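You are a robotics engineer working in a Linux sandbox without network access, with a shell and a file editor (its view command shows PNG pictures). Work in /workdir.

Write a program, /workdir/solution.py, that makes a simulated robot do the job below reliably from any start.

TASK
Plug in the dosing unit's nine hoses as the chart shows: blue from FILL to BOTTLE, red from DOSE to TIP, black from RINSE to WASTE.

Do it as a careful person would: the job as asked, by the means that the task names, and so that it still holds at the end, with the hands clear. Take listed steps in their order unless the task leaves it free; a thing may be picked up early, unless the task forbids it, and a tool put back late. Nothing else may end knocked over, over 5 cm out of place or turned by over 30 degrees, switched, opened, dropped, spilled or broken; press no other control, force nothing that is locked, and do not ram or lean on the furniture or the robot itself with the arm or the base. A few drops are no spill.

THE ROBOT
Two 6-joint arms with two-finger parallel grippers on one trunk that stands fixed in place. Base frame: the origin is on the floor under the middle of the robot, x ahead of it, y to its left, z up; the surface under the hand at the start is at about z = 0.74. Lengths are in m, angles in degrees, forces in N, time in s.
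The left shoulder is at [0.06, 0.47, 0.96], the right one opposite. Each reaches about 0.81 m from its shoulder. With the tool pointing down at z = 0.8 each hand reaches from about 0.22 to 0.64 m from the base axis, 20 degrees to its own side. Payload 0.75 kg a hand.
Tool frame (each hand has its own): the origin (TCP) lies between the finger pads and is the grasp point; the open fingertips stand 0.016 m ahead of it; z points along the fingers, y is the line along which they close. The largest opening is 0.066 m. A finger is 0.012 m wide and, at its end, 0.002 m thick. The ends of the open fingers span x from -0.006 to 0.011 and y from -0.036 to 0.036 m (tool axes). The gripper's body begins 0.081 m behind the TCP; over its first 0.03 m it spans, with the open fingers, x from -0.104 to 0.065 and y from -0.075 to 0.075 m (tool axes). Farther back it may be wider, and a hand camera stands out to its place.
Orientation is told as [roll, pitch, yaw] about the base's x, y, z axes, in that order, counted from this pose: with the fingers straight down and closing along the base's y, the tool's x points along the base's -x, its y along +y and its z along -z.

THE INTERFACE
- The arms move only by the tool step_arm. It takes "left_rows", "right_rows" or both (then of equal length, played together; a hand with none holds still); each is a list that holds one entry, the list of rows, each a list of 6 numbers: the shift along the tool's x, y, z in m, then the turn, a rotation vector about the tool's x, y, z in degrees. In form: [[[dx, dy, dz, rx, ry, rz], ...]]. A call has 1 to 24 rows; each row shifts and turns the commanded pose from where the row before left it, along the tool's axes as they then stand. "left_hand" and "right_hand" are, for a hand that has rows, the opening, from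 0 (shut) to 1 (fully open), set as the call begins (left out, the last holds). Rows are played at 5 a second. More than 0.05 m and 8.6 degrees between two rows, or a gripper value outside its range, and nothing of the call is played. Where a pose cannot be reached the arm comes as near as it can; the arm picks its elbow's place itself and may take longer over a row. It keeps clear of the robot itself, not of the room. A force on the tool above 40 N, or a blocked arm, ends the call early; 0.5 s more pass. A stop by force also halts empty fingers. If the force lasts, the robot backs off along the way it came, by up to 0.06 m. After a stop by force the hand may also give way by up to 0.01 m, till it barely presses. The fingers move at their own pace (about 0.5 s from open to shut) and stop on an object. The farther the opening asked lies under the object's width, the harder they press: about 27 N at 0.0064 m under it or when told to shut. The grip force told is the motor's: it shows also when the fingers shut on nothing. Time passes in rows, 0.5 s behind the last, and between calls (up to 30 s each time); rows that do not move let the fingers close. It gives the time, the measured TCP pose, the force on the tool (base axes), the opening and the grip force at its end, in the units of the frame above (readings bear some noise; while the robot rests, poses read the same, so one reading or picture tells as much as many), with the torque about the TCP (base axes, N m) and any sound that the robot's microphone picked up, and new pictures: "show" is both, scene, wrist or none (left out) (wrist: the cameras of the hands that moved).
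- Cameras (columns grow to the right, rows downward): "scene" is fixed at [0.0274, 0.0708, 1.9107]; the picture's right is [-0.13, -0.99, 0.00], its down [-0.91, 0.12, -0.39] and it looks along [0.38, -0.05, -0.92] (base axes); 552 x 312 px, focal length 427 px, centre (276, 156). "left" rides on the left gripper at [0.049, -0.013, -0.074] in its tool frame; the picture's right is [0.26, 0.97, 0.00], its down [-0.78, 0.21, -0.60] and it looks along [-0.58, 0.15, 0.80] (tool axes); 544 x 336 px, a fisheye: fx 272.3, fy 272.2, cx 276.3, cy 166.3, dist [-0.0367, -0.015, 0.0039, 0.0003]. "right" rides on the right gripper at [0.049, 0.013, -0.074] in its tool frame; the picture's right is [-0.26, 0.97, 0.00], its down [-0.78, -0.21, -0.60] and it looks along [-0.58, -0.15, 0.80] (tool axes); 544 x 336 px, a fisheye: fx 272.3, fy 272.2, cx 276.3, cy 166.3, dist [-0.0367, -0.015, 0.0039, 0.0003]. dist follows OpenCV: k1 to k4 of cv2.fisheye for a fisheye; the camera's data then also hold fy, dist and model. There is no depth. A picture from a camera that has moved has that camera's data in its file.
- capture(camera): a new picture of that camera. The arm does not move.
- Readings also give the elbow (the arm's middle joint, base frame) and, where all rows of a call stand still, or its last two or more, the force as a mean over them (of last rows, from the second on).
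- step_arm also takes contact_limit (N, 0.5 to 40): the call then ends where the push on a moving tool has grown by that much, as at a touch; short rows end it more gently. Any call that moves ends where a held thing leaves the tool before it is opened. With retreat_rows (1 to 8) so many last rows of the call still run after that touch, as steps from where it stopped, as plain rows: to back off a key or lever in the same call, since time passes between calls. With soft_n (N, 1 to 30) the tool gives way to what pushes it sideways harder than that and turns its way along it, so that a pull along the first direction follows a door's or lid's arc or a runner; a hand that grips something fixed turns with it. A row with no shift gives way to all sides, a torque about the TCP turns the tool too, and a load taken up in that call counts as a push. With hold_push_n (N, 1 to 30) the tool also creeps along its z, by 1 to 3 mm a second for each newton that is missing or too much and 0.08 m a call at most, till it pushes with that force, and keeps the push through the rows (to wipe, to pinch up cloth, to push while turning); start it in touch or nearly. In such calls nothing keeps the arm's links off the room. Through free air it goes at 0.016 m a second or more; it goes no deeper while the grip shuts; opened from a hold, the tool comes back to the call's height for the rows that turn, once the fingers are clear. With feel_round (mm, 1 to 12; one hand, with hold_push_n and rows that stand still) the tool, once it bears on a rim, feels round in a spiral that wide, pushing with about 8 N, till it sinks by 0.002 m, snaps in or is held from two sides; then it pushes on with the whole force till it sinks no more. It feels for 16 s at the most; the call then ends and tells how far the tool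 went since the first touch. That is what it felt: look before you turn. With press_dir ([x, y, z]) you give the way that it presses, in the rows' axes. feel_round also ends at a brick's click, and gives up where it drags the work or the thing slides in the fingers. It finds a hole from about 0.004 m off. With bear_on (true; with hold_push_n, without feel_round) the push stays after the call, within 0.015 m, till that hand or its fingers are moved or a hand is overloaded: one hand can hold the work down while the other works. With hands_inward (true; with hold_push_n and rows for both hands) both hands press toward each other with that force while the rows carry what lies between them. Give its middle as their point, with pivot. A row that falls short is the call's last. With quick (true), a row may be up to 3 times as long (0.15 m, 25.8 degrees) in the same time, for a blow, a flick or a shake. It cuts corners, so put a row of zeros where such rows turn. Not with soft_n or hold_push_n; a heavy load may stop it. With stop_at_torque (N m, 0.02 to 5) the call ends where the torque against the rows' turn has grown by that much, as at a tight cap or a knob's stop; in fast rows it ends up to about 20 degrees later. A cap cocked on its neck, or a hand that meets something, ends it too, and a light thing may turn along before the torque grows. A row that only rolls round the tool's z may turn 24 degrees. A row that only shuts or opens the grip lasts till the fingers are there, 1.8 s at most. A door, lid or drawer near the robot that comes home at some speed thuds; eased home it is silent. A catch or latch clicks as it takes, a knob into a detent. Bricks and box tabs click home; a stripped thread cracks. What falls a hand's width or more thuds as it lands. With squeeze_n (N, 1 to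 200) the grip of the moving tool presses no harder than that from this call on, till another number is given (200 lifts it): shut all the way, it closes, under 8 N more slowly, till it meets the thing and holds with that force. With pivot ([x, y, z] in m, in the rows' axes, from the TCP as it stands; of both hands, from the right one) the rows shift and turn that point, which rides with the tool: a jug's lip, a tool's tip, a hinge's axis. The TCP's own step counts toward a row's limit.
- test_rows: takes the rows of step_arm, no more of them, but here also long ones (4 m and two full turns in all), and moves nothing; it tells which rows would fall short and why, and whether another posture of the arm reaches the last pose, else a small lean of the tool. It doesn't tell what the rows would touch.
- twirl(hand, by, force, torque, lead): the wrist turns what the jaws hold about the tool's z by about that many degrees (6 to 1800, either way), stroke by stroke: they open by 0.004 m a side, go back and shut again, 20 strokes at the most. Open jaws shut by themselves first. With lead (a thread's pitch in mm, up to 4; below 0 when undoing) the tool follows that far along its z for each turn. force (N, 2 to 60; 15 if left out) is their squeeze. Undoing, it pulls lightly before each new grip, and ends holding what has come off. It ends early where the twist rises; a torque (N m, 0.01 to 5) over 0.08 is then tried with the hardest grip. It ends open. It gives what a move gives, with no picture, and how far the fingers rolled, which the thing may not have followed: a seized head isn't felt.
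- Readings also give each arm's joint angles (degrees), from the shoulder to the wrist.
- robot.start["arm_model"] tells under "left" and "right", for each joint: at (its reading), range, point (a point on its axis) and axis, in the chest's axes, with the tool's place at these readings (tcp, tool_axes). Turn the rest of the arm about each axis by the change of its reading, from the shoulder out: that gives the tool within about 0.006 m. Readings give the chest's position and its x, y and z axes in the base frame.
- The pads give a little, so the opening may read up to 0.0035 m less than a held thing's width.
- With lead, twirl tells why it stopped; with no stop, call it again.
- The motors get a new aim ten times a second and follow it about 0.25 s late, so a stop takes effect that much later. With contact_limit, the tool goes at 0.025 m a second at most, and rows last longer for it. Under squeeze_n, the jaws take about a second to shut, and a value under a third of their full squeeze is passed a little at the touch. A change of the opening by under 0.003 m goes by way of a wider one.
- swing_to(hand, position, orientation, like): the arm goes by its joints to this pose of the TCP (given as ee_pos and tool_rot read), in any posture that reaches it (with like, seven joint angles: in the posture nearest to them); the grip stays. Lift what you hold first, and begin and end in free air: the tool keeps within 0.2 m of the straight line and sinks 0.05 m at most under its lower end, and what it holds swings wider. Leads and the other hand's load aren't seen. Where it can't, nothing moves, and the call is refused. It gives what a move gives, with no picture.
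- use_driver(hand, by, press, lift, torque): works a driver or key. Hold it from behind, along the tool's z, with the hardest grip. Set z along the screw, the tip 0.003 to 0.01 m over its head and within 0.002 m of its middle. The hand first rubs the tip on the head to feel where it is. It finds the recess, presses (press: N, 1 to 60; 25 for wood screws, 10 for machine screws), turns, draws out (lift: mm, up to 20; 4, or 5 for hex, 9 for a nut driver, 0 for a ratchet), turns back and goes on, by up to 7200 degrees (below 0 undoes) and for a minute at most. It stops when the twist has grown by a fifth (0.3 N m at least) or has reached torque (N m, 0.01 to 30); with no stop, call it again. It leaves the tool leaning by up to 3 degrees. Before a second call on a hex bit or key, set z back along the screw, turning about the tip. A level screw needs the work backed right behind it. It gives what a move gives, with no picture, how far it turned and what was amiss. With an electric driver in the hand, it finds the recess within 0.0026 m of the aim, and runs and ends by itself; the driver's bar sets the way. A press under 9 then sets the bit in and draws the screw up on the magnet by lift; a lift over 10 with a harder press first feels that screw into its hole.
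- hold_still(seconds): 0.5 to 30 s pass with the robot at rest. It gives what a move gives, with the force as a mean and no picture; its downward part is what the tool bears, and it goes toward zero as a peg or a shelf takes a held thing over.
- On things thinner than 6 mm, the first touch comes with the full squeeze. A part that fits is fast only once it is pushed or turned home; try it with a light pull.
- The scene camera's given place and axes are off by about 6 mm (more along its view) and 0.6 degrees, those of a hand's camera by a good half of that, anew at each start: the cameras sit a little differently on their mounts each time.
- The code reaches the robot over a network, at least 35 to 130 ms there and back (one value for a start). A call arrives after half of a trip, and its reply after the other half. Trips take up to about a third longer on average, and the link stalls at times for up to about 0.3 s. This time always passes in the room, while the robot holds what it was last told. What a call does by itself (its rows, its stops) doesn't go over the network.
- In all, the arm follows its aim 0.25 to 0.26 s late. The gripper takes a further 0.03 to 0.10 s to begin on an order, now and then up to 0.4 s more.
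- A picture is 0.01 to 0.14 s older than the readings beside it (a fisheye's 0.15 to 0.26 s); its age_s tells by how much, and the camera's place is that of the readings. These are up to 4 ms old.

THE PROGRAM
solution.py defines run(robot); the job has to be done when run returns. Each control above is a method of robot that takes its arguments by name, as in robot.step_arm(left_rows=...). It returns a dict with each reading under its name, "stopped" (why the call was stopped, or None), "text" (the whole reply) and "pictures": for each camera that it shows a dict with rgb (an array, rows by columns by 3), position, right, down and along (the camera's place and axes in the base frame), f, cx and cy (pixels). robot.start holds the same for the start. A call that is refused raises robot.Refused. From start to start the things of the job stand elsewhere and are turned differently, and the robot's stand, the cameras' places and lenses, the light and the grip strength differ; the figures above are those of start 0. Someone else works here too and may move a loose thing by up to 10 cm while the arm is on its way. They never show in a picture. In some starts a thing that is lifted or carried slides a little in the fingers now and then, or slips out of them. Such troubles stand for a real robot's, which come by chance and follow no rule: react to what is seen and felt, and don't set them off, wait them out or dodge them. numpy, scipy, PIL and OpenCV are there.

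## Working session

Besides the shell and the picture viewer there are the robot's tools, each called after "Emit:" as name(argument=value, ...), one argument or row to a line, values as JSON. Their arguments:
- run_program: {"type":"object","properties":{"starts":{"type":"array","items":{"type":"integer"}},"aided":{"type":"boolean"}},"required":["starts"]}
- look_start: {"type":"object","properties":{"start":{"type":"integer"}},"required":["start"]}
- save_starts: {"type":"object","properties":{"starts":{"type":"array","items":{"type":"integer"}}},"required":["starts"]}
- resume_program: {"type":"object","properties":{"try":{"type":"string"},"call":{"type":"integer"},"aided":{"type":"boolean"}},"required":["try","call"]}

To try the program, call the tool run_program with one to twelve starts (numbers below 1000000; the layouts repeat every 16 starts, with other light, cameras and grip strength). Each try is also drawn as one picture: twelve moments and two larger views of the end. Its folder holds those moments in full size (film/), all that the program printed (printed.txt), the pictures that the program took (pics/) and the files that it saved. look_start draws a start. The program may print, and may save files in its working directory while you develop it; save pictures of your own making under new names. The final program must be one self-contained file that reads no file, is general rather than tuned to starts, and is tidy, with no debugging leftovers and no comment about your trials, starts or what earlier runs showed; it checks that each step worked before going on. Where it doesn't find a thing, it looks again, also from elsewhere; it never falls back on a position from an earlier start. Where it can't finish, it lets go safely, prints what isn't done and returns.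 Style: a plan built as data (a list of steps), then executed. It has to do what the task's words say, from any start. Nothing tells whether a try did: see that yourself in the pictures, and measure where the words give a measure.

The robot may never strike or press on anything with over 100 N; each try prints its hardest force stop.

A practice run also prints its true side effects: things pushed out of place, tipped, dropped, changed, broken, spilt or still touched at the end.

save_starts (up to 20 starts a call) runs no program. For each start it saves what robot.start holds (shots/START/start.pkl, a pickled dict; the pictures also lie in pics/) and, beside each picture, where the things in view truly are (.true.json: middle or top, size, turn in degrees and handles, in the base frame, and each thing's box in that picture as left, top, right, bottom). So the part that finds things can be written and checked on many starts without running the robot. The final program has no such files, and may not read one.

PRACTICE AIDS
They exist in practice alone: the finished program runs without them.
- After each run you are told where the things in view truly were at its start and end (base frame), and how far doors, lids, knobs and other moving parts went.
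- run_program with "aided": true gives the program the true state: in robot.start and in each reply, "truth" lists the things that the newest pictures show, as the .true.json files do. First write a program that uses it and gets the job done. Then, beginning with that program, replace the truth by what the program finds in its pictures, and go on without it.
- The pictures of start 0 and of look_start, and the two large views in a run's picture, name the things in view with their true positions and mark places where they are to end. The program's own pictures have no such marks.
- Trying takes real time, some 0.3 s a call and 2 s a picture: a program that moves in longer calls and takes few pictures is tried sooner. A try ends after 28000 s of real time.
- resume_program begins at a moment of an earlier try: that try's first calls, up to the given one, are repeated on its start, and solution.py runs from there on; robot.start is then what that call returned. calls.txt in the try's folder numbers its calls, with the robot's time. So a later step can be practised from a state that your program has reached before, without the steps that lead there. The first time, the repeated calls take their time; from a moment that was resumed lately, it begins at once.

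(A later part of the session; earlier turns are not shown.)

```bash
cd /workdir && cat src/e_hand.py src/f_job.py
```

```text
# ---------------------------------------------------------------- the hands at the unit

# A finger from tip to root: least and most x, how far it stands outside the gap, and z.
FINGER = np.array([[-0.006, 0.007, 0.003, 0.016], [-0.012, 0.016, 0.017, -0.02], [-0.022, 0.025, 0.036, -0.055]])
FINGER = np.vstack([np.linspace(FINGER[0], FINGER[1], 4)[:-1], np.linspace(FINGER[1], FINGER[2], 4)])
PALM = np.array([[-0.104, 0], [-0.104, 0.035], [-0.072, 0.055], [-0.04, 0.075], [0, 0.075], [0.03, 0.075], [0.07, 0.04]])
HULL = np.array([[x, side * y, z] for x, y in PALM for side in (1, -1) for z in (-0.081, -0.12)]
                + [[x, y, -0.055] for x in (0.04, 0.07) for y in (-0.035, 0, 0.035)]
                + [[0.05 * np.cos(a), 0.05 * np.sin(a), -0.2] for a in np.arange(8) * np.pi / 4])
OBSTACLES = np.vstack([UNIT_BOXES, WALL])
TRAVEL = 0.115
STIFFNESS = np.array([90, 150, 160, 100, 100, 1000])


def finger_points(gap):
    return np.array([[x, side * (gap / 2 + out), z] for *ends, out, z in FINGER for x in ends for side in (1, -1)])


def raised(pose, height):
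    return shifted(pose, max(height - pose[2, 3], 0) * Z)


def facing(tool):
    """The way that a hand looks: the heading of a plug that it holds."""
    return np.arctan2(-tool[0, 1], tool[1, 1])


class Hand:
    """An arm that is moved in the unit's frame and kept clear of the unit, the wall and the pedestal."""

    def __init__(self, arm, calibration):
        self.arm, self.calibration, self.sign = arm, calibration, arm.sign
        self.fix = np.eye(4)
        self.park_pose = tool_pose([0.34, 0.44 * arm.sign, 1.08])

    @property
    def unit(self):
        return self.calibration.unit @ self.fix

    @property
    def tool(self):
        return inverse(self.unit) @ self.arm.pose()

    def margin(self, pose):
        return self.arm.margin(self.unit @ pose)

    def winding(self, pose):
        """Where a hand faces in a pose, counted past half a turn the way that the wrist gets there."""
        q = self.arm.solve(self.unit @ pose)
        rough = q[0] - q[5] - q[3] * np.cos(q[4])
        return rough + wrapped(facing(pose) - rough)

    def clearance(self, pose, gap):
        points = carried(pose, np.vstack([finger_points(gap), HULL]))
        return min(box_distance(points, OBSTACLES).min(), box_distance(carried(self.unit, points), PEDESTAL).min())

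    def allows(self, pose, gap, spare=0.006):
        return self.margin(pose) >= 0 and self.clearance(pose, gap) >= spare

    def is_clear(self, route, gap):
        """Whether a route can be played, and keeps off everything as well as its ends do."""
        if any(self.margin(pose) < 0 for pose in route[:-1]):
            return False
        try:
            path = self.arm.path([self.unit @ pose for pose in route])
        except Trouble:
            return False
        spare = [self.clearance(inverse(self.unit) @ self.arm.pose(q), gap) for q in [*path[::2], path[-1]]]
        return min(spare) >= min(0.012, spare[0] - 0.002, spare[-1] - 0.002)

    def first_clear(self, routes, gap):
        for route in routes:
            if self.is_clear(route, gap):
                return route
        raise Trouble(f"the {self.arm.side} hand finds no free way")

    def go(self, *poses, **options):
        camera = self.arm.move(*(self.unit @ pose for pose in poses), **options)
        return camera and camera.seen_from(self.unit)

    def hubs(self, start, end, height):
        """Two poses over the open table where the hand has room to turn from one pose to the other."""
        place = [-0.07, 0.3 * self.sign, height]
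        return [shifted(pose, place - pose[:3, 3]) for pose in (start, end)]

    def travel(self, pose, look=False):
        """Takes the open hand to a pose, over all hoses."""
        start = self.tool
        step = difference(start, pose)
        routes = [[pose]] if norm(step[:3]) < 0.06 and norm(step[3:]) < 40 * DEG else []
        for height in (TRAVEL, 0.18, 0.25):
            up, over = raised(start, height), raised(pose, height)
            routes += [[up, over, pose], [up, *self.hubs(start, pose, height), over, pose]]
        routes.append([raised(start, TRAVEL), *self.hubs(start, pose, 0.18), pose])
        return self.go(*self.first_clear(routes, FULL_GAP), gap=FULL_GAP, look=look)

    def settle(self, pose, tolerance, tries=4):
        for _ in range(tries):
            miss = difference(self.tool, pose)
            if norm(miss[:3]) < tolerance and norm(miss[3:]) < 1.5 * DEG:
                return
            self.go(pose)

    def view(self, point, height, yaw=0.0):
        """A pose from which the camera sees a point between the fingertips, or None."""
        for turn, tilt, share in product((0, 30, -30, 70, -70), (-12, 0, 12, 24), (1, 0.8)):
            pose = tool_pose([0, 0, 0], yaw + turn * DEG, tilt * DEG)
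            eye = carried(pose, self.arm.mount[:3, 3])
            sight = carried(pose, 0.016 * Z) - eye
            pose = shifted(pose, point + sight * share * height / sight[2] - eye)
            if self.allows(pose, FULL_GAP, 0.02):
                return pose
        return None

    def nudge(self, shift, turn=(0, 0, 0), pushing=False):
        """Moves the aim by a shift and a turn; pushing, along the way that the soft joints give."""
        arm = self.arm
        aim = inverse(self.unit) @ arm.pose(arm.aim + arm.offsets)
        if pushing:
            slope = self.unit[:3, :3].T @ arm.jacobian(arm.joints)
            give = slope / STIFFNESS @ slope[0]
            shift = shift + shift[0] * give / give[0] * [0, 0.5, 0.8]
        aim = frame(aim[:3, 3] + shift, turn) @ frame(-aim[:3, 3]) @ aim
        joints = arm.solve(self.unit @ aim)
        if joints is None:
            raise Trouble("a pose is out of reach")
        arm.play([joints - arm.offsets])

    def relax(self):
        """Takes the aim back to where the arm stands, so that it presses on nothing."""
        self.arm.play([self.arm.reading + self.arm.lead.mean(0)] * 2)

    def park(self):
        self.travel(inverse(self.unit) @ self.park_pose)


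# ---------------------------------------------------------------- the job

# Poses of the right hand (place; yaw, tilt and roll in degrees) from which the rings are sighted.
FIRST_LOOKS = [([0.29, -0.14, 0.97], 15, 22), ([0.3, -0.2, 1.0], 0, 15), ([0.28, -0.06, 1.02], 30, 22)]
SIGHTINGS = [([-0.09, -0.1, 0.13], 0, 10, 0), ([-0.07, -0.15, 0.06], 35, 15, -15), ([-0.06, -0.04, 0.06], -25, 20, 15),
             ([-0.04, -0.12, 0.035], 0, 25, 0), ([0.0, -0.12, 0.11], -10, 0, 20), ([-0.1, -0.25, 0.14], 50, 25, 0)]
STATIONS = [(-0.13, 0.25), (0.1, 0.26), (0.1, 0.42), (-0.13, 0.42)]
MORE_STATIONS = [(-0.13, 0.09), (-0.13, -0.06), (-0.04, 0.2), (0.18, 0.33), (-0.02, 0.34), (-0.19, 0.3)]
HELD_GAP = (0.0095, 0.0147)
SNAP_DEPTH, HOME_DEPTH = 0.0072, 0.0085
CARRY = 0.255
ATTEMPTS = 6


@dataclass
class Step:
    """One plug to seat. A lower socket takes a loose hose, an upper one that hose's free end."""
    hand: Hand
    colour: str
    socket: int
    partner: int
    fan: float

    @property
    def upper(self):
        return self.socket > 8

    def __str__(self):
        name = ("BOTTLE", "TIP", "WASTE", "FILL", "DOSE", "RINSE")[COLOURS.index(self.colour) + 3 * self.upper]
        return f"{self.colour} hose into {MODULES[self.socket % 9 // 3]} {name}"


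@dataclass
class Grasp:
    plug: Plug
    course: np.ndarray
    hold: np.ndarray
    gap: float
    cost: float

    @property
    def pose(self):
        return self.plug.pose @ self.hold

    @property
    def hover(self):
        return self.plug.pose @ shifted(self.hold, [-0.035, 0, 0.065])


def hold_on(twist, tilt, roll, gap):
    """The tool's pose in a lying plug's frame, with its lowest fingertip just off the table."""
    hold = tool_pose([0, 0, 0], twist, tilt, roll)
    lift = -carried(hold, finger_points(gap)[:4])[:, 2].min() - 0.006
    return shifted(hold, -hold[:3, 2] * lift / -hold[2, 2])


def seat(socket, depth):
    """The pose of a plug whose nose is so deep in a socket."""
    return frame(SOCKETS[socket] + (depth - NOSE) * X)


def unrolled(held):
    """A plug's pose in the tool's frame, with its y along the line of the fingers' closing."""
    level = held.copy()
    level[:3, 2] = direction(np.cross(held[:3, 0], Y))
    level[:3, 1] = np.cross(level[:3, 2], held[:3, 0])
    return level


class Job:
    def __init__(self, robot):
        self.robot = robot
        arms = [Arm(robot, side) for side in ("left", "right")]
        self.calibration = Calibration(arms)
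        self.hands = [Hand(arm, self.calibration) for arm in arms]
        self.bench = Bench()
        self.chart, self.seated, self.laid, self.misses = {}, {}, {}, []
        self.busy = None

    # ------------------------------------------------------------ getting ready

    def prepare(self):
        for hand in self.hands:
            hand.arm.swing(hand.park_pose)
        for hand in self.hands:
            self.busy = hand
            self.calibrate(hand)
            self.survey(hand, STATIONS)
            hand.park()
        self.busy = None
        if len(self.chart) < len(MODULES):
            raise Trouble("the chart could not be read")

    def sight(self, hand, camera, windows, spread):
        """Adds a picture of the rings to the calibration, and reads what it shows of the chart."""
        fit = track_rings(camera, range(len(SOCKETS)), windows, spread)
        if fit is None:
            return False
        self.calibration.add(hand.arm, camera, fit)
        self.calibration.update()
        for module in set(range(len(MODULES))) - set(self.chart):
            reading = read_chart(camera.nudged(fit.x), module)
            if reading:
                self.chart[module] = reading
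        return True

    def calibrate(self, hand):
        arm, mirror = hand.arm, np.array([1, -hand.sign, 1])
        mount = fit_mount(arm, self.robot.start["pictures"][arm.side])
        for place, yaw, tilt in FIRST_LOOKS:
            pose = tool_pose(place * mirror, -hand.sign * yaw * DEG, tilt * DEG)
            camera = arm.move(pose, gap=FULL_GAP, look=True)
            mount, unit = mount or fit_mount(arm, camera.picture), find_unit(camera)
            if mount is None or unit is None:
                continue
            self.calibration.mounts[arm], arm.mount = mount, mount[0]
            if self.calibration.unit is None:
                self.calibration.unit = unit
            if self.sight(hand, camera.seen_from(unit), (0.014, 0.005), (0.02, 0.06)):
                break
        else:
            raise Trouble("the unit was not found")
        seen = 0
        for place, yaw, tilt, roll in SIGHTINGS:
            pose = tool_pose(place * mirror, -hand.sign * yaw * DEG, tilt * DEG, -hand.sign * roll * DEG)
            if hand.allows(pose, FULL_GAP):
                seen += self.sight(hand, hand.go(pose, look=True), (0.014, 0.005), (0.01, 0.04))
        _say("calibrated", arm.side, seen, arm.offsets / DEG, self.calibration.unit[:3, 3] * 1000, self.calibration.fit.cost, self.chart.keys())
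        if seen < 3:
            raise Trouble("the sockets were not seen well enough")

    def look(self, hand, pose):
        if pose is None:
            return None
        camera = hand.travel(pose, look=True)
        self.bench.update(camera, hand.tool, FULL_GAP, self.seated)
        _keep("look", side=hand.arm.side, pose=camera.pose, tool=hand.tool, seated=dict(self.seated), plugs=[(p.colour, p.pose, p.score) for p in self.bench.plugs])
        return camera

    def survey(self, hand, stations):
        for x, y in stations:
            self.look(hand, hand.view([x, y * hand.sign, LYING], 0.26))

    def plan(self):
        """The middle module first; in each the lower sockets, from the side that the hoses are laid to."""
        steps = []
        for module, hand in product((1, 2, 0), self.hands):
            pairs = [(3 * module + lower, 9 + 3 * module + upper, colour)
                     for colour, (lower, upper) in self.chart[module].items() if self.hand_for(module, colour) is hand]
            pairs.sort(key=lambda pair: hand.sign * pair[0])
            fans = np.array([92, 76, 60] if module != 1 else [78, 62, 50]) * DEG
            steps += [Step(hand, colour, lower, upper, fan) for (lower, upper, colour), fan in zip(pairs, fans)]
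            pairs.sort(key=lambda pair: -hand.sign * pair[1])
            steps += [Step(hand, colour, upper, lower, 0.0) for lower, upper, colour in pairs]
        return steps

    def hand_for(self, module, colour):
        """Each outer module has its own hand; the middle one that with more hose of the colour."""
        if module == 1:
            length = self.bench.maps[colour] > 0.5
            ends = sum(np.sign(plug.place[1]) for plug, _ in self.bench.hoses(colour))
            return self.hands[int(ends + 2 * np.sign(self.bench.points[length, 1]).mean() < 0)]
        return self.hands[module // 2]

    # ------------------------------------------------------------ picking up

    def candidates(self, step):
        """The plugs that would do for a step, with their hoses' courses."""
        hoses = self.bench.hoses(step.colour)
        tied = [SOCKETS[k] - 0.034 * X for k, colour in self.seated.items()
                if colour == step.colour and self.partners[k] not in self.seated]
        gaps = [min((norm(course[-6:, :2] - end[:2]).min() for end in tied), default=1.0) for _, course in hoses]
        if step.partner in self.seated:
            return [hose for hose, gap in zip(hoses, gaps) if gap < 0.06 and gap == min(gaps)]
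        return [hose for hose, gap in zip(hoses, gaps) if gap > 0.06]

    def grasp_of(self, hand, plug, course, tied):
        """The best way to take a plug, or None. A tied hose must not be twisted on the way in."""
        room = self.bench.room(plug.pose, plug.colour)
        gap = float(np.clip(2 * (room - 0.0045), 0.021, 0.032))
        base = (1 - plug.score + 3 * max(0.02 - room, 0) / 0.02 + 10 * max(abs(plug.place[1]) - 0.42, 0)
                + sum(norm(plug.place - miss) < 0.025 for miss in self.misses))
        options = sorted((abs(twist) / 25 + abs(tilt - 20) / 25 + abs(roll) / 12, twist, tilt, roll) for twist, tilt, roll
                         in product((0, 6, -6, 12, -12), (20, 13, 27), (0, 11, -11)))
        for cost, *angles in options:
            grasp = Grasp(plug, course, hold_on(*np.radians(angles), gap), gap, base + cost)
            if not (hand.margin(grasp.pose) > 1.5 * DEG and hand.allows(grasp.pose, gap)
                    and hand.allows(grasp.hover, FULL_GAP)):
                continue
            winding = hand.winding(grasp.pose)
            if abs(winding - hand.winding(grasp.hover)) < 1 and not (tied and abs(winding) > 200 * DEG):
                return grasp
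        return None

    def best_grasp(self, step):
        grasps = [self.grasp_of(step.hand, *hose, step.partner in self.seated) for hose in self.candidates(step)]
        return min((grasp for grasp in grasps if grasp), key=lambda grasp: grasp.cost, default=None)

    def approach(self, step):
        """Hovers over the plug for a step, once a picture from there has shown that it can be taken."""
        hand, searches = step.hand, [STATIONS, MORE_STATIONS[:2], MORE_STATIONS[2:]]
        if step.partner in self.laid:
            middle = (self.laid.pop(step.partner) * 2 + SOCKETS[step.partner]) / 3
            outward = middle - SOCKETS[step.partner]
            self.look(hand, hand.view([*middle[:2], LYING], 0.24, np.arctan2(outward[1], outward[0])))
        target = None
        for _ in range(10):
            grasp = self.best_grasp(step)
            if target and any(plug.is_like(target.plug) for plug in self.bench.plugs):
                here = [self.grasp_of(hand, *hose, step.partner in self.seated) for hose in self.candidates(step)
                        if hose[0].is_like(target.plug)]
                if here and here[0] and here[0].cost < grasp.cost + 0.4:
                    grasp = here[0]
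                    if abs(hand.winding(grasp.pose) - hand.winding(hand.tool)) < 30 * DEG:
                        return grasp
            target = grasp
            if grasp:
                _say("hover", grasp.plug.place * 1000, heading(grasp.plug.pose) / DEG, "cost", grasp.cost, "gap", grasp.gap * 1000)
                self.look(hand, grasp.hover)
            elif searches:
                _say("search")
                self.survey(hand, searches.pop(0))
            else:
                break
        raise Trouble(f"no {step.colour} plug lies where it can be taken")

    def relocate(self, camera, plug):
        """Finds a lying plug again from close by."""
        score, pose = search_plug(camera, plug.colour, plug.pose, (0.005, 0.005, 0), 5 * DEG * Z)
        pose, agree = fit_plug(camera, plug.colour, pose, (0.003, 0.003, 0.0012, 0.01, 0.02, 0.1))
        _say("  relocate", difference(plug.pose, pose)[:3] * 1000, difference(plug.pose, pose)[3:] / DEG, "z", (pose[2, 3] - LYING) * 1000, score, agree)
        _keep("plug", pose=camera.pose, colour=plug.colour, plug=pose)
        if score < 0.5:
            raise Trouble("the plug is no longer where it lay")
        plug.pose = frame(pose[:3, 3], heading(pose) * Z)

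    def pick(self, hand, grasp):
        """Takes a plug and lifts it a little; gives its pose in the tool's frame."""
        self.misses.append(grasp.plug.place)
        above = shifted(grasp.pose, 0.015 * Z)
        self.relocate(hand.go(shifted(above, 0.015 * Z), above, pace=0.6, gap=grasp.gap, look=True), grasp.plug)
        hand.settle(shifted(grasp.pose, 0.012 * Z), 0.0012)
        self.relocate(hand.go(grasp.pose, pace=0.2, look=True), grasp.plug)
        hand.settle(grasp.pose, 0.0012, 2)
        miss = carried(inverse(grasp.plug.pose), hand.tool[:3, 3]) - grasp.hold[:3, 3]
        _say("  down", miss * 1000, hand.arm.force)
        if np.abs(miss).max() > 0.003:
            raise Trouble("the fingers did not get round the plug")
        held = inverse(hand.tool) @ grasp.plug.pose
        held[1, 3], held[1, 0] = 0, 0
        held[:3, 0] = direction(held[:3, 0])
        hand.arm.grip(0.0)
        self.check_grip(hand)
        camera = hand.go(shifted(hand.tool, 0.03 * Z), pace=0.4, look=True)
        self.misses.pop()
        self.bench.forget(grasp.plug, grasp.course)
        return self.in_hand(hand, camera, grasp.plug.colour, unrolled(held))

    def check_grip(self, hand):
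        if not HELD_GAP[0] < hand.arm.gap < HELD_GAP[1]:
            raise Trouble(f"the {hand.arm.side} hand does not hold a plug")

    def in_hand(self, hand, camera, colour, held):
        """Measures how the plug sits between the fingers."""
        self.check_grip(hand)
        camera = camera.at(hand.arm.mount)
        fitted, agree = fit_plug(camera, colour, held, (0.002, 0.0008, 0.001, 0.2, 0.05, 0.015))
        _say("  held", fitted[:3, 3] * 1000, "was", held[:3, 3] * 1000, difference(tool_pose([0, 0, 0], tilt=20 * DEG), inverse(fitted))[3:] / DEG, agree, hand.arm.gap)
        _keep("held", side=hand.arm.side, pose=camera.pose, colour=colour, plug=fitted, prior=held)
        return unrolled(fitted)

    # ------------------------------------------------------------ carrying

    def landing(self, step):
        """Where the free plug of a hose that goes into a lower socket is best laid."""
        hand, options = step.hand, []
        for angle in np.arange(48, 101, 4) * DEG:
            chord = 0.235 - 0.017 * angle ** 2
            place = seat(step.socket, HOME_DEPTH)[:3, 3] + [-chord * np.cos(angle), hand.sign * chord * np.sin(angle), LYING]
            if box_distance(place, UNIT_BOXES) < 0.045:
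                continue
            cost = abs(angle - step.fan) / (20 * DEG) + self.bench.crowding(place)
            cost += sum(2 * np.exp(-(norm(place - other) / 0.04) ** 2) for other in self.laid.values())
            for turn in (0, 20 * DEG):
                pose = frame(place, hand.sign * (np.pi - angle - turn) * Z) @ hold_on(0, 20 * DEG, 0, 0.03)
                cost += 0 if hand.allows(pose, 0.03) and abs(hand.winding(pose)) < 200 * DEG else 2
            options.append((cost, angle, place))
        _say("landing", min(options)[0], min(options)[1] / DEG, min(options)[2] * 1000)
        return min(options)[2]

    def entry(self, hand, socket, held):
        """The turn of the plug about its axis that leaves the arm most room at a socket."""
        options = []
        for roll in np.array([0, 8, -8, 16, -16, 24, -24]) * DEG:
            poses = [seat(socket, depth) @ frame(turn=roll * X) @ inverse(held) for depth in (-0.015, HOME_DEPTH)]
            if hand.clearance(poses[1], HELD_GAP[1]) > 0.001:
                options.append((min(*map(hand.margin, poses), 10 * DEG) - 0.3 * abs(roll), roll))
        if not options or max(options)[0] < -8 * DEG:
            raise Trouble("the plug sits too askew in the fingers")
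        return frame(turn=max(options)[1] * X)

    def carry_loose(self, step, grasp, held, before):
        """Lifts a hose clear, sets its free plug down beside the unit and leads the held one in."""
        hand, start, grip = step.hand, step.hand.tool, inverse(held)
        landing = self.landing(step)
        inward = direction((before[:3, 3] - 0.03 * X - landing) * [1, 1, 0])
        yaw = np.arctan2(inward[1], inward[0])
        arc = [frame(landing + radius * (np.cos(rise * DEG) * inward + np.sin(rise * DEG) * Z), share * yaw * Z) @ grip
               for radius, rise, share in ((0.262, 78, 1), (0.218, 68, 1), (0.214, 50, 0.9), (0.205, 32, 0.5))]
        routes = []
        for share, hub in product((0.4, 0.2, 0, -0.2), (False, True)):
            place = start[:3, 3] + share * (grasp.course[-1] - grasp.plug.place)
            place[1:] = np.clip(place[1], -0.42, 0.42), CARRY
            top = shifted(start, place - start[:3, 3])
            routes.append([top, *(hand.hubs(start, arc[0], CARRY) if hub else []), arc[0]])
        hand.go(*hand.first_clear(routes, HELD_GAP[1]), pace=0.7)
        self.laid[step.socket] = landing
        return arc[1:] + [shifted(before, [-0.005, 0, 0.03])]

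    def carry_tied(self, step, held, before):
        """The way for the free plug of a seated hose: round in a bow, over the other hoses."""
        hand, grip = step.hand, inverse(held)
        winding = hand.winding(hand.tool)
        side = np.sign(winding)
        lower, upper = SOCKETS[step.partner], SOCKETS[step.socket]
        bow = [frame([-0.065, lower[1] + 0.14 * side, 0.05], side * min(abs(winding), 50 * DEG) * Z) @ grip,
               frame([-0.04, upper[1] + 0.05 * side, 0.088], side * min(abs(winding), 15 * DEG) * Z) @ grip]
        return [pose for pose in bow if hand.allows(pose, HELD_GAP[1])] + [shifted(before, [-0.01, 0, 0.025])]

    # ------------------------------------------------------------ plugging in

    def align(self, step, camera, held):
        """Corrects the unit's place from the rings in a picture and measures the plug again."""
        hand = step.hand
        near = [k for k in range(len(SOCKETS)) if k not in self.seated and norm(SOCKETS[k] - SOCKETS[step.socket]) < 0.13]
        fit = track_rings(camera, near, (), (0.0015, 0.006))
        _keep("align", side=hand.arm.side, pose=camera.pose, near=near, socket=step.socket, x=None if fit is None else fit.x)
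        if fit is not None:
            hand.fix = hand.fix @ camera.pose @ inverse(camera.nudged(fit.x).pose)
        _say("  align", None if fit is None else len(fit.fun) - 6, (carried(hand.fix, SOCKETS[step.socket]) - SOCKETS[step.socket]) * 1000)
        return self.in_hand(hand, camera, step.colour, held)

    def push(self, hand, goal, held):
        """Pushes the plug along the socket's axis in short steps; whether it snapped in."""
        hand.arm.sounds.clear()
        pushed, waits, depth, centre = 0.0, 0, None, np.zeros(3)
        for _ in range(40):
            plug = hand.tool @ held
            nose = carried(plug, NOSE * X) - carried(goal, NOSE * X)
            turn = Rotation.from_matrix(goal[:3, :3] @ plug[:3, :3].T).as_rotvec()
            if depth is not None and depth > -0.003:
                pushed = max(pushed + advance - (nose[0] - depth), 0)
            depth = nose[0]
            _say("    nose", nose * 1000, turn / DEG, "pushed", pushed * 1000, hand.arm.force, hand.arm.sounds)
            if any("snap" in sound for sound in hand.arm.sounds):
                hand.nudge(0.0015 * X, pushing=True)
                return True
            if depth > HOME_DEPTH + 0.003 or pushed > (0.012 if depth < 0.0015 else 0.022):
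                return False
            self.check_grip(hand)
            sideways = (centre - nose) * [0, 1, 1]
            advance = 0.002 if depth > -0.002 else float(np.clip(-0.0015 - depth, 0.0015, 0.003))
            if -0.004 < depth < -0.001 and norm(sideways) > 0.0006 and waits < 6:
                advance, waits = 0.0, waits + 1
            hand.nudge(advance * X + sideways, 0.7 * turn, pushing=depth > -0.001)
        return False

    def insert(self, step, route, held):
        hand = step.hand
        camera = hand.go(*route, pace=0.6, look=True)
        for aside in ([0, 0, 0], [0, 0, 0], [0, 0, 0.0013], [0, 0, -0.0013]):
            held = self.align(step, camera, held)
            roll = self.entry(hand, step.socket, held)
            ready = shifted(seat(step.socket, -0.006), aside) @ roll @ inverse(held)
            hand.go(ready, pace=0.3)
            hand.settle(ready, 0.001, 2)
            held = self.align(step, hand.arm.camera().seen_from(hand.unit), held)
            if self.push(hand, shifted(seat(step.socket, 0), aside) @ roll, held):
                return
            hand.relax()
            camera = hand.go(shifted(hand.tool, -0.018 * X), pace=0.15, look=True)
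        raise Trouble("the plug would not go in")

    def release(self, step):
        hand = step.hand
        hand.relax()
        hand.arm.grip(0.025)
        self.seated[step.socket] = step.colour
        camera = hand.go(shifted(hand.tool, [-0.003, 0, 0.02]), shifted(hand.tool, [-0.02, 0, 0.05]), pace=0.4, look=True)
        score, pose = search_plug(camera, step.colour, seat(step.socket, HOME_DEPTH), (0.008, 0.002, 0.002))
        _keep("seated", pose=camera.pose, colour=step.colour, plug=pose, socket=step.socket)
        _say("  seated", score, (pose[:3, 3] - seat(step.socket, 0)[:3, 3]) * 1000, hand.arm.sounds)

    def connect(self, step):
        hand = step.hand
        grasp = self.approach(step)
        held = self.pick(hand, grasp)
        before = seat(step.socket, -0.013) @ self.entry(hand, step.socket, held) @ inverse(held)
        if step.partner in self.seated:
            route = self.carry_tied(step, held, before)
        else:
            route = self.carry_loose(step, grasp, held, before)
        self.insert(step, route + [before], held)
        self.release(step)

    def recover(self, hand):
        """Lets go of whatever the hand holds and takes it up into free air."""
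        arm = hand.arm
        hand.relax()
        arm.grip(0.026)
        up = raised(shifted(hand.tool, [0, 0, 0.02]), 0.05)
        if hand.margin(up) > 0:
            hand.go(up, pace=0.4)
        if not arm.synced:
            arm.swing(arm.pose())

    def execute(self, steps):
        self.partners = {step.socket: step.partner for step in steps}
        for step in steps:
            if self.busy not in (None, step.hand):
                self.busy.park()
            self.busy = step.hand
            _say("=====", step, step.hand.arm.side)
            for _ in range(2):
                try:
                    self.connect(step)
                    break
                except Trouble as trouble:
                    _say("TROUBLE", trouble)
                    self.recover(step.hand)
                finally:
                    step.hand.fix = np.eye(4)
            else:
                return
        self.busy.park()


def run(robot):
    job = Job(robot)
    job.prepare()
    job.execute(job.plan()[:_STEPS])
```

```bash
cd /workdir && cat src/c_calibration.py src/d_plugs.py
```

```text
# ---------------------------------------------------------------- calibration

# Straight pieces of the open fingers' outline as the right camera sees it (tool frame, mm).
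FINGER_EDGES = np.array([[[-0.7, 32.7, 12.1], [-16.8, 36.8, -43.9]], [[-1.0, 32.8, 14.0], [2.9, 32.6, 14.0]],
                         [[9.4, 35.2, 13.2], [16.1, 49.1, -19.9]], [[-2.7, -32.9, 12.7], [-19.0, -36.0, -43.4]],
                         [[-1.2, -31.8, 14.3], [2.7, -31.4, 14.3]], [[9.0, -35.3, 13.2], [16.1, -48.5, -20.1]]]) / 1000
MOUNT_SPREAD = np.array([0.004] * 3 + [0.3 * DEG] * 3)
AROUND = np.array([[0, np.cos(a), np.sin(a)] for a in np.arange(32) * np.pi / 16])


def fit_mount(arm, picture):
    """Where the hand camera sits, from the open fingers' outline: pose and whitening matrix, or None."""
    grey = picture["rgb"].mean(2, dtype=np.float32) / 100
    nominal = Camera(dict(picture, grey=grey), arm.mount)
    edges = FINGER_EDGES * [1, -arm.sign, 1]
    shares = [np.linspace(0, 1, count)[:, None] for count in (20, 8, 14) * 2]
    points = np.vstack([a + share * (b - a) for (a, b), share in zip(edges, shares)])
    tangents = np.vstack([0 * share + b - a for (a, b), share in zip(edges, shares)])
    core = np.c_[np.full(len(points), 0.002), 0.04 * np.sign(points[:, 1]), np.full(len(points), -0.012)]
    _, normals = nominal.edge_normals(points, tangents, direction(points - core))
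    span = np.arange(-0.012, 0.0121, 0.001)
    shifts = np.stack(np.meshgrid(span, span, span), -1).reshape(-1, 3)
    rise = (sample(nominal.slopes("grey", 2.0), nominal.project(points - shifts[:, None])) * normals).sum(-1)
    change = np.r_[shifts[np.tanh(rise / 0.08).sum(1).argmax()] @ arm.mount[:3, :3], 0, 0, 0]
    for reach in (5, 3, 2):
        pixels, normals = nominal.nudged(change).edge_normals(points, tangents, direction(points - core))
        offsets, strength = peak(-fall_profiles(grey, pixels, normals, reach))
        good, found = strength > 0.06, pixels + normals * offsets[:, None] / 2

        def misses(x):
            off = ((nominal.nudged(x).project(points) - found) * normals).sum(1)
            return np.r_[off[good] / 0.6, x / MOUNT_SPREAD / 2]

        fit = least_squares(misses, change, loss="soft_l1", x_scale=MOUNT_SPREAD)
        change = fit.x
    if (np.abs(fit.fun[:-6]) < 1.5).sum() < 0.6 * len(points):
        return None
    return nominal.nudged(change).pose, whitening(fit.jac, 0.0003, 0.05 * DEG)


def whitening(jacobian, shift, turn):
    """The matrix that weighs a pose's error by a fit's own spread plus a least spread."""
    spread = np.linalg.inv(jacobian.T @ jacobian) + np.diag([shift ** 2] * 3 + [turn ** 2] * 3)
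    return np.linalg.cholesky(np.linalg.inv(spread)).T


def ring_match(camera, points, step, upper):
    """How much each point of a raster on the unit's face looks like an empty socket."""
    radius = norm(grid(np.zeros(3), Y, Z, 0.0105, 0.0105, step / 4))
    ring, hole = np.abs(radius - RING) < 0.001, radius < 0.0033
    pattern = (ring - 0.4 * hole if upper else -0.5 * ring - hole).astype(np.float32)
    blur = 0.9 * norm(points.mean((0, 1)) - camera.eye) / camera.focal[0] / (step / 4)
    pattern = cv2.GaussianBlur(pattern, (0, 0), blur)[len(radius) // 2 % 4::4, len(radius) // 2 % 4::4]
    match = cv2.matchTemplate(camera.sample("light", points), pattern, cv2.TM_CCOEFF_NORMED)
    return np.pad(match, len(pattern) // 2) * camera.shows(camera.project(points), 8)


def find_unit(camera):
    """The unit's rough pose from the row of lower sockets, or None."""
    best, row = (6.5, None), SOCKETS[:9, 1]
    for distance in (0.36, 0.43, 0.52):
        points = grid([distance, camera.eye[1], TABLE + SOCKET_HEIGHT], Y, Z, 0.36, 0.11, 0.001)
        match = ring_match(camera, points, 0.001, False)
        spots = maxima(match, 9, 0.55)[:30]
        if len(spots) < 6:
            continue
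        places = camera.on_level(camera.project([points[at] for at in spots]), TABLE + SOCKET_HEIGHT)
        for a, b in np.argwhere(places[:, None, 1] > places[:, 1] + 0.1):
            span = places[a] - places[b]
            for i, j in np.argwhere(np.abs((row[:, None] - row) / norm(span) - 1) < 0.15):
                expected = places[b] + span * ((row - row[j]) / (row[i] - row[j]))[:, None]
                miss = norm(expected[:, None] - places).min(1)
                score = np.exp(-(miss / 0.004) ** 2).sum()
                if score > best[0] and abs(span[0]) < 0.6 * span[1]:
                    best = score, frame(expected[4], np.arctan2(-span[0], span[1]) * Z)
    return best[1]


def ring_edges(camera, sockets, reach):
    """Points on the printed rings: on the model, in the picture, and the normals there."""
    step = 0.0002
    radii = RING + np.arange(-round(reach / step) - 10, round(reach / step) + 11) * step
    middles = np.repeat(SOCKETS[sockets], len(AROUND), 0)
    outward = np.tile(AROUND, (len(sockets), 1))
    values = camera.sample("light", middles[:, None] + outward[:, None] * radii[:, None])
    values = ndimage.gaussian_filter1d(values, 1.5, axis=1) * np.where(middles[:, 2:] > 0, 1, -1)
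    inner, outer = values[:, 10:-10] - values[:, :-20], values[:, 10:-10] - values[:, 20:]
    offsets, strength = peak(inner + outer)
    at = (np.arange(len(middles)), (inner + outer).argmax(1))
    found = middles + outward * (RING + offsets * step)[:, None]
    pixels, normals = camera.edge_normals(found, np.cross(outward, X), outward)
    scale = ((camera.project(found + 0.001 * outward) - pixels) * normals).sum(1)
    good = (np.minimum(inner[at], outer[at]) > np.maximum(0.05, 0.31 * strength)) & (strength > 0)
    good = (good & (scale > 0.6) & camera.shows(pixels)).reshape(len(sockets), -1)
    good = (good & (good.sum(1, keepdims=True) >= 10)).ravel()
    return (middles + RING * outward)[good], pixels[good], normals[good]


def track_rings(camera, sockets, windows, spread):
    """Refines a camera's pose in the unit's frame on these empty sockets: the fit, or None."""
    change, spread = np.zeros(6), np.repeat(spread, 3)
    sockets = [k for k in sockets if camera.shows(camera.project(SOCKETS[k]), 8)]
    for window in windows:
        moved, pairs = camera.nudged(change), []
        for k in sockets:
            points = grid(SOCKETS[k], Y, Z, window + 0.011, window + 0.011, 0.0005)
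            match = ring_match(moved, points, 0.0005, k > 8)
            if match.max() > 0.55:
                pairs.append((SOCKETS[k], moved.project(points[np.unravel_index(match.argmax(), match.shape)])))
        if not pairs:
            return None
        points, pixels = map(np.array, zip(*pairs))
        change = least_squares(lambda x: np.r_[(camera.nudged(x).project(points) - pixels).ravel(), x / spread],
                               change, loss="cauchy", f_scale=2, x_scale=spread).x
    for reach in (0.002, 0.001):
        points, pixels, normals = ring_edges(camera.nudged(change), sockets, reach) if sockets else ([],) * 3
        if len(points) < 14:
            return None
        fit = least_squares(
            lambda x: np.r_[((camera.nudged(x).project(points) - pixels) * normals).sum(1) / 0.4, x / spread],
            change, loss="soft_l1", x_scale=spread)
        change = fit.x
    return fit if np.median(np.abs(fit.fun[:-6])) < 0.9 else None


def read_chart(camera, module):
    """The columns of one module's lower and upper sockets for each colour, or None if unclear."""
    dots = CHART[[3 * module + column + 9 * row for row in (0, 1) for column in range(3)]]
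    across, up = lattice(0.018, 0.018, step=0.002).T
    places = dots + (across[:, None] * Y + up[:, None] * direction(CHART[9] - CHART[0]))[:, None]
    if not camera.shows(camera.project(dots), 8).all():
        return None
    blue, red, light = (camera.sample(name, places) for name in ("blue", "red", "light"))
    paper = np.percentile(light, 70)
    blue, red = ((tint - np.median(tint)) * 230 / np.exp(paper) for tint in (blue, red))
    marks = np.array([blue, red, (paper - light) / 0.6 - 2 * np.maximum(blue, red).clip(0)])
    score, lower, upper = max((marks[range(3), :, lower].clip(None, marks[range(3), :, np.add(upper, 3)]).min(0).max(),
                               lower, upper) for lower in permutations(range(3)) for upper in permutations(range(3)))
    _keep("chart", module=module, score=score, lower=lower, upper=upper)
    return dict(zip(COLOURS, zip(lower, upper))) if score > 0.4 else None


class Calibration:
    """Finds the joints' offsets, the cameras' mounts and the unit's pose from sightings of rings."""

    def __init__(self, arms):
        self.arms, self.unit, self.sightings = arms, None, []
        self.mounts = {arm: (arm.mount, np.diag(1 / MOUNT_SPREAD)) for arm in arms}

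    def add(self, arm, camera, fit):
        pose = camera.nudged(fit.x).pose
        self.sightings.append((arm, arm.reading, pose, whitening(fit.jac, 0.0004, 0.1 * DEG)))

    def unpack(self, x):
        parts = {arm: (part[:6], self.mounts[arm][0] @ frame(part[6:9], part[9:]))
                 for arm, part in zip(self.arms, x[4:].reshape(-1, 12))}
        return frame(x[:3], x[3] * Z), parts

    def misses(self, x):
        unit, parts = self.unpack(x)
        misses = [[(x[2] - TABLE - SOCKET_HEIGHT) / 0.002]]
        for arm, part in zip(self.arms, x[4:].reshape(-1, 12)):
            misses += [part[:6] / (2 * DEG), self.mounts[arm][1] @ part[6:]]
        for arm, reading, seen, weight in self.sightings:
            offsets, mount = parts[arm]
            miss = weight @ difference(unit @ seen, arm.pose(reading + offsets) @ mount)
            misses.append(miss / (1 + miss @ miss / 25) ** 0.25)
        return np.concatenate(misses)

    def update(self):
        x = np.r_[self.unit[:3, 3], heading(self.unit)]
        for arm in self.arms:
            x = np.r_[x, arm.offsets, difference(self.mounts[arm][0], arm.mount)]
        self.fit = least_squares(self.misses, x, x_scale=0.01, ftol=1e-4, max_nfev=20)
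        self.unit, parts = self.unpack(self.fit.x)
        for arm, (offsets, mount) in parts.items():
            arm.offsets, arm.mount = offsets, mount


# ---------------------------------------------------------------- plugs and hoses

# A plug's frame: origin in the middle of its hexagonal body, x toward the metal nose, z up.
BODY, CORNER, NOSE, NOSE_RADIUS, SLEEVE, SLEEVE_RADII = 0.012, 0.00693, 0.0215, 0.0026, 0.021, (0.004, 0.003)
HOSE = 0.24
LYING = 0.006 - SOCKET_HEIGHT
CORNERS = np.array([[0, np.cos(a), np.sin(a)] for a in np.arange(7) * np.pi / 3]) * CORNER
FLATS = direction(CORNERS[:-1] + CORNERS[1:])
COLOURED, METAL, CREASE = range(3)
LYING_SPREAD = (0.003, 0.003, 0.0007, 0.01, 0.02, 0.1)
CELL = 0.0015


def plug_outline(eye):
    """A plug's edges as seen from a point in its frame: points, tangents, outward ways and kinds."""
    edges = []
    facing = ((eye - CORNERS[:-1]) * FLATS).sum(1) > 0
    for i in range(6):
        if facing[i] or facing[i - 1]:
            kind = CREASE if facing[i] and facing[i - 1] else COLOURED
            edges.append((CORNERS[i] - BODY * X, CORNERS[i] + BODY * X, CORNERS[i], 8, kind))
        for end in (X, -X):
            cap = end @ eye > BODY
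            if facing[i] or cap:
                edges.append((CORNERS[i] + BODY * end, CORNERS[i + 1] + BODY * end, FLATS[i] if cap else end, 3,
                              CREASE if cap and facing[i] else COLOURED))
    across = direction(np.cross(X, eye))
    for side in (across, -across):
        edges.append((SLEEVE_RADII[0] * side - BODY * X, SLEEVE_RADII[1] * side - SLEEVE * X, side, 4, COLOURED))
        edges.append((NOSE_RADIUS * side + BODY * X, NOSE_RADIUS * side + (NOSE - 0.002) * X, side, 4, METAL))
    ahead = direction(np.cross(eye, across))
    for angle in (-0.7, 0, 0.7):
        way = np.cos(angle) * ahead + np.sin(angle) * across
        place, along = (NOSE - 0.002) * X + 0.0022 * way, 1e-4 * direction(np.cross(way, eye))
        edges.append((place - along, place + along, way, 1, METAL))
    rows = [(a + (0.05 + 0.9 * (k + 0.5) / count) * (b - a), b - a, direction(outward), kind)
            for a, b, outward, count, kind in edges for k in range(count)]
    points, tangents, outward, kinds = map(np.array, zip(*rows))
    sight = points[:, None] + direction(eye - points)[:, None] * np.linspace(-0.02, 0.02, 41)[:, None]
    along, radius = sight[..., 0], norm(sight[..., 1:])
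    in_body = (np.abs(along) < BODY) & ((sight @ FLATS.T).max(-1) < 0.0063)
    in_ends = np.where(along > 0, (along < NOSE) & (radius < NOSE_RADIUS + 0.0005), radius < SLEEVE_RADII[0])
    in_ends &= np.abs(along) > BODY
    hidden = np.where(kinds == METAL, in_body[:, 21:].any(1),
                      np.where(points[:, 0] < -BODY - 1e-6, in_body.any(1), in_ends[:, 21:].any(1)))
    return points[~hidden], tangents[~hidden], outward[~hidden], kinds[~hidden]


def lattice(*reaches, step=0.001):
    """All points with coordinates up to these reaches either way."""
    spans = [np.arange(-round(reach / step), round(reach / step) + 1) * step for reach in reaches]
    return np.stack(np.meshgrid(*spans), -1).reshape(-1, len(reaches))


def search_plug(camera, colour, pose, reach, turn=(0, 0, 0)):
    """Shifts and turns a plug, so far along and about its axes, to suit the picture: score and pose."""
    shifts, best = lattice(*reach), (-1, pose)
    for angles in lattice(*turn, step=5 * DEG):
        turned = pose @ frame(turn=angles)
        seen = camera.seen_from(turned)
        points, tangents, outward, kinds = plug_outline(seen.eye)
        _, normals = seen.edge_normals(points, tangents, outward)
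        pixels = seen.project(points + shifts[:, None])
        own, light = (-(sample(camera.slopes(name, 1.2), pixels) * normals).sum(-1) for name in (colour, "light"))
        scores = (0.7 * np.tanh(own / 0.05)[:, kinds == COLOURED].mean(1)
                  + 0.3 * np.tanh(light / 0.06)[:, kinds == METAL].sum(1) / max((kinds == METAL).sum(), 6))
        if scores.max() > best[0]:
            best = scores.max(), turned @ frame(shifts[scores.argmax()])
    return best


def fit_plug(camera, colour, pose, spread):
    """Refines a plug's pose on its edges: the pose and the share of edges that agree."""
    change, spread = np.zeros(6), np.array(spread)
    for reach in (3, 2, 1.5):
        seen = camera.seen_from(pose @ frame(change[:3], change[3:]))
        points, tangents, outward, kinds = plug_outline(seen.eye)
        pixels, normals = seen.edge_normals(points, tangents, outward)
        own, light = (fall_profiles(camera.layer(name), pixels, normals, reach) for name in (colour, "light"))
        offsets, strength = peak(np.choose(kinds[:, None], [own, light, np.abs(light)]))
        good, found = strength > 0.025, pixels + normals * offsets[:, None] / 2

        def misses(x):
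            off = camera.project(carried(pose @ frame(x[:3], x[3:]), points)) - found
            return np.r_[(off * normals).sum(1)[good] / 0.5, x / spread]

        fit = least_squares(misses, change, loss="cauchy", f_scale=reach / 1.5, x_scale=spread, ftol=1e-4)
        change = fit.x
    agree = (np.abs(fit.fun[:-6]) < 2)[kinds[good] != CREASE].sum() / (kinds != CREASE).sum()
    return pose @ frame(change[:3], change[3:]), agree


def behind_fingers(eye, points, gap):
    """Which points a finger hides from the eye (all in the tool's frame)."""
    hidden = False
    for side in (1, -1):
        inner, outer = (FINGER_EDGES[k] * [1, side, 1] + side * (gap - FULL_GAP) / 2 * Y for k in (0, 2))
        core, within = (inner[1] + outer[1]) / 2 - eye, True
        for a, b in (inner, outer):
            normal = direction(np.cross(a - eye, b - eye))
            within = within & (direction(points - eye) @ normal * np.sign(core @ normal) > -0.03)
        hidden = hidden | within
    return hidden


def behind_boxes(eye, points, boxes):
    hidden = np.zeros(points.shape[:-1], bool)
    steepness = 1 / (points - eye + 1e-9)
    for box in boxes:
        first, second = (box[0] - eye) * steepness, (box[1] - eye) * steepness
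        enter, leave = np.minimum(first, second).max(-1), np.maximum(first, second).min(-1)
        hidden |= (enter < leave) & (enter < 1) & (leave > 0)
    return hidden


def disc(radius):
    return cv2.getStructuringElement(cv2.MORPH_ELLIPSE, (2 * round(radius / CELL) + 1,) * 2)


@dataclass(eq=False)
class Plug:
    colour: str
    pose: np.ndarray
    score: float
    distance: float

    @property
    def place(self):
        return self.pose[:3, 3]

    def is_like(self, other):
        along, across, _ = np.abs(carried(inverse(self.pose), other.place))
        return self.colour == other.colour and along < 0.02 and across < 0.009


class Bench:
    """What lies on the table (in the unit's frame), kept up from the newest pictures."""

    def __init__(self):
        xs, ys = (np.arange(low, high, CELL) for low, high in BENCH.T)
        self.points = np.stack(np.meshgrid(xs, ys, [LYING - 0.002], indexing="ij"), -1)[:, :, 0]
        self.maps = {colour: np.zeros(self.points.shape[:2], np.float32) for colour in COLOURS}
        self.seen = np.zeros(self.points.shape[:2], np.float32)
        self.plugs = []

    @staticmethod
    def cells(points):
        """Column and row of points in the maps."""
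        return (np.asarray(points)[..., 1::-1] - BENCH[0, ::-1]) / CELL

    def at(self, image, points):
        return sample(image, self.cells(points).reshape(-1, 1, 2)).reshape(np.shape(points)[:-1])

    def update(self, camera, tool, gap, seated):
        """Takes in a picture; seated are the sockets that hold plugs."""
        near = norm(self.points - camera.eye) < min(0.42, 2 * (camera.eye[2] - LYING))
        points = self.points[near]
        pixels = camera.project(points)
        plug_boxes = [SOCKETS[k] + [[-0.036, -0.01, -0.01], [0, 0.01, 0.01]] for k in seated]
        into_tool = inverse(tool)
        shown, by_unit = np.zeros_like(near), np.zeros_like(near)
        by_unit[near] = behind_boxes(camera.eye, points, UNIT_BOXES + [[-0.004], [0.004]])
        shown[near] = (camera.shows(pixels, 6) & ~by_unit[near] & ~behind_boxes(camera.eye, points, plug_boxes)
                       & ~behind_fingers(carried(into_tool, camera.eye), carried(into_tool, points), gap))
        if shown.sum() < 2000:
            return
        everywhere = np.zeros(near.shape + (2,), np.float32)
        everywhere[near] = pixels
        light = sample(camera.layer("light"), everywhere)
        usual, fresh = np.median(light[shown]), {}
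        for colour, gain in (("blue", 190), ("red", 150)):
            tint = sample(camera.layer(colour), everywhere)
            fresh[colour] = (tint - np.median(tint[shown])) * gain / np.exp(usual) * shown
        # The unit counts as dark, so that the shadow at its foot is not taken for a hose.
        ground = np.where(shown, np.minimum(cv2.blur(light, (3, 3)), usual + 0.15), (usual - 0.1) * ~by_unit)
        ground = cv2.morphologyEx(ground.astype(np.float32), cv2.MORPH_CLOSE, disc(0.02))
        coloured = cv2.dilate(np.maximum(fresh["blue"], fresh["red"]).clip(0), disc(0.003))
        fresh["black"] = ((ground - light - 0.1) / 0.55 - 2 * coloured) * shown
        inner = cv2.erode(np.uint8(shown), disc(0.011)).astype(np.float32)
        self.seen[shown] = 1
        found = []
        for colour in COLOURS:
            self.maps[colour][shown] = fresh[colour][shown].clip(0, 1)
            found += self.plugs_in(camera, colour, inner)
        for old in self.plugs:
            again = [plug for plug in found if plug.is_like(old)]
            if again and old.score > again[0].score and old.distance < 0.87 * again[0].distance:
                found[found.index(again[0])] = old
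            elif not again and self.at(inner, old.place) < 0.5:
                found.append(old)
        self.plugs = found

    def plugs_in(self, camera, colour, inner):
        """The plugs of one colour in a picture: thick ends of hoses that have a plug's outline."""
        found, evidence = [], self.maps[colour]
        thickness = cv2.GaussianBlur(evidence, (0, 0), 0.004 / CELL) * inner
        patch = grid(np.zeros(3), X, Y, 0.018, 0.003, 0.003)
        onward = grid(0.038 * X, Y, X, 0.004, 0.008, 0.002)
        for spot in maxima(thickness, 11, 0.45 if colour == "black" else 0.62)[:12]:
            poses = [frame([*self.points[spot][:2], LYING], angle * Z) for angle in np.arange(18) * np.pi / 18]
            along = poses[np.argmax([self.at(evidence, carried(pose, patch)).sum() for pose in poses])]
            options = []
            for flip in (0, np.pi):
                score, pose = search_plug(camera, colour, along @ frame(turn=flip * Z),
                                          (0.007, 0.007, 0), 10 * DEG * Z)
                behind, ahead = (self.at(evidence, carried(pose, way * onward)).max(1).mean() for way in (-1, 1))
                score -= 0.3 * (1 - np.tanh(3 * (behind - ahead)))
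                options.append(Plug(colour, pose, score, norm(pose[:3, 3] - camera.eye)))
            plug = max(options, key=lambda option: option.score)
            _keep("candidate", colour=colour, pose=plug.pose, score=plug.score, thick=thickness[spot])
            if plug.score > 0.45:
                plug.pose = fit_plug(camera, colour, plug.pose, LYING_SPREAD)[0]
                found.append(plug)
        return [plug for plug in found if not any(other.is_like(plug) and other.score > plug.score for other in found)]

    def trace(self, plug):
        """The likeliest course of a plug's hose, up to where the other plug's sleeve would be."""
        step, bends = 0.006, np.array([-14, -7, -3, 0, 3, 7, 14]) * DEG
        evidence = cv2.GaussianBlur(np.maximum(self.maps[plug.colour], 0.3 * (1 - self.seen)), (0, 0), 0.8)
        paths = carried(plug.pose, -BODY * X)[None, None]
        headings, scores = np.array([heading(plug.pose) + np.pi]), np.zeros(1)
        for _ in range(round((HOSE - BODY - SLEEVE) / step)):
            parents = np.repeat(np.arange(len(paths)), len(bends))
            headings = (headings[:, None] + bends).ravel()
            ends = paths[parents, -1] + step * np.c_[np.cos(headings), np.sin(headings), 0 * headings]
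            scores = (scores[:, None] - 12 * bends ** 2).ravel() + np.tanh(2 * self.at(evidence, ends))
            order = np.argsort(-scores)
            states = np.round(np.c_[ends[order, :2] / 0.002, headings[order] / (5 * DEG)])
            keep = order[np.sort(np.unique(states, axis=0, return_index=True)[1])[:150]]
            paths = np.concatenate([paths[parents[keep]], ends[keep, None]], 1)
            headings, scores = headings[keep], scores[keep]
        return paths[0], np.tanh(2 * self.at(evidence, paths[0])).mean()

    def hoses(self, colour):
        """The plugs of a colour that have a hose, each with its course."""
        traced = [(plug, *self.trace(plug)) for plug in self.plugs if plug.colour == colour]
        return [(plug, course) for plug, course, evidence in traced if evidence > 0.55]

    def forget(self, plug, course):
        """Takes a hose that was lifted off the maps."""
        line = np.vstack([carried(plug.pose, NOSE * X), course, course[-1] + 6 * (course[-1] - course[-2])])
        cv2.polylines(self.maps[plug.colour], [np.int32(self.cells(line))], False, 0, round(0.022 / CELL))
        self.plugs = [other for other in self.plugs if other.colour != plug.colour
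                      or norm(line[:, :2] - other.place[:2]).min() > 0.011]

    def room(self, pose, colour):
        """How far the table is free to both sides of a place on a hose; 0 if another lies across."""
        over = carried(pose, lattice(0.009, 0.006, 0, step=0.003))
        if any((self.at(self.maps[other], over) > 0.6).sum() > 2 for other in COLOURS if other != colour):
            return 0.0
        room, sides = 0.03, np.arange(0.009, 0.03, 0.001)
        for way, other in product((Y, -Y), COLOURS):
            beside = carried(pose, lattice(0.012, 0, 0, step=0.003)[:, None] + sides[:, None] * way)
            taken = self.at(self.maps[other], beside) > 0.5
            if other == colour:
                taken &= (np.cumsum(~taken, 1) > 0) | (sides > 0.019)
            room = sides[taken.any(0)].min(initial=room)
        return room

    def crowding(self, place):
        """How much lies close round a place."""
        offsets = lattice(0.045, 0.045, 0, step=0.003)
        weights = np.exp(-(norm(offsets) / 0.025) ** 2)
        return sum(self.at(evidence, place + offsets) @ weights for evidence in self.maps.values()) / 30
```

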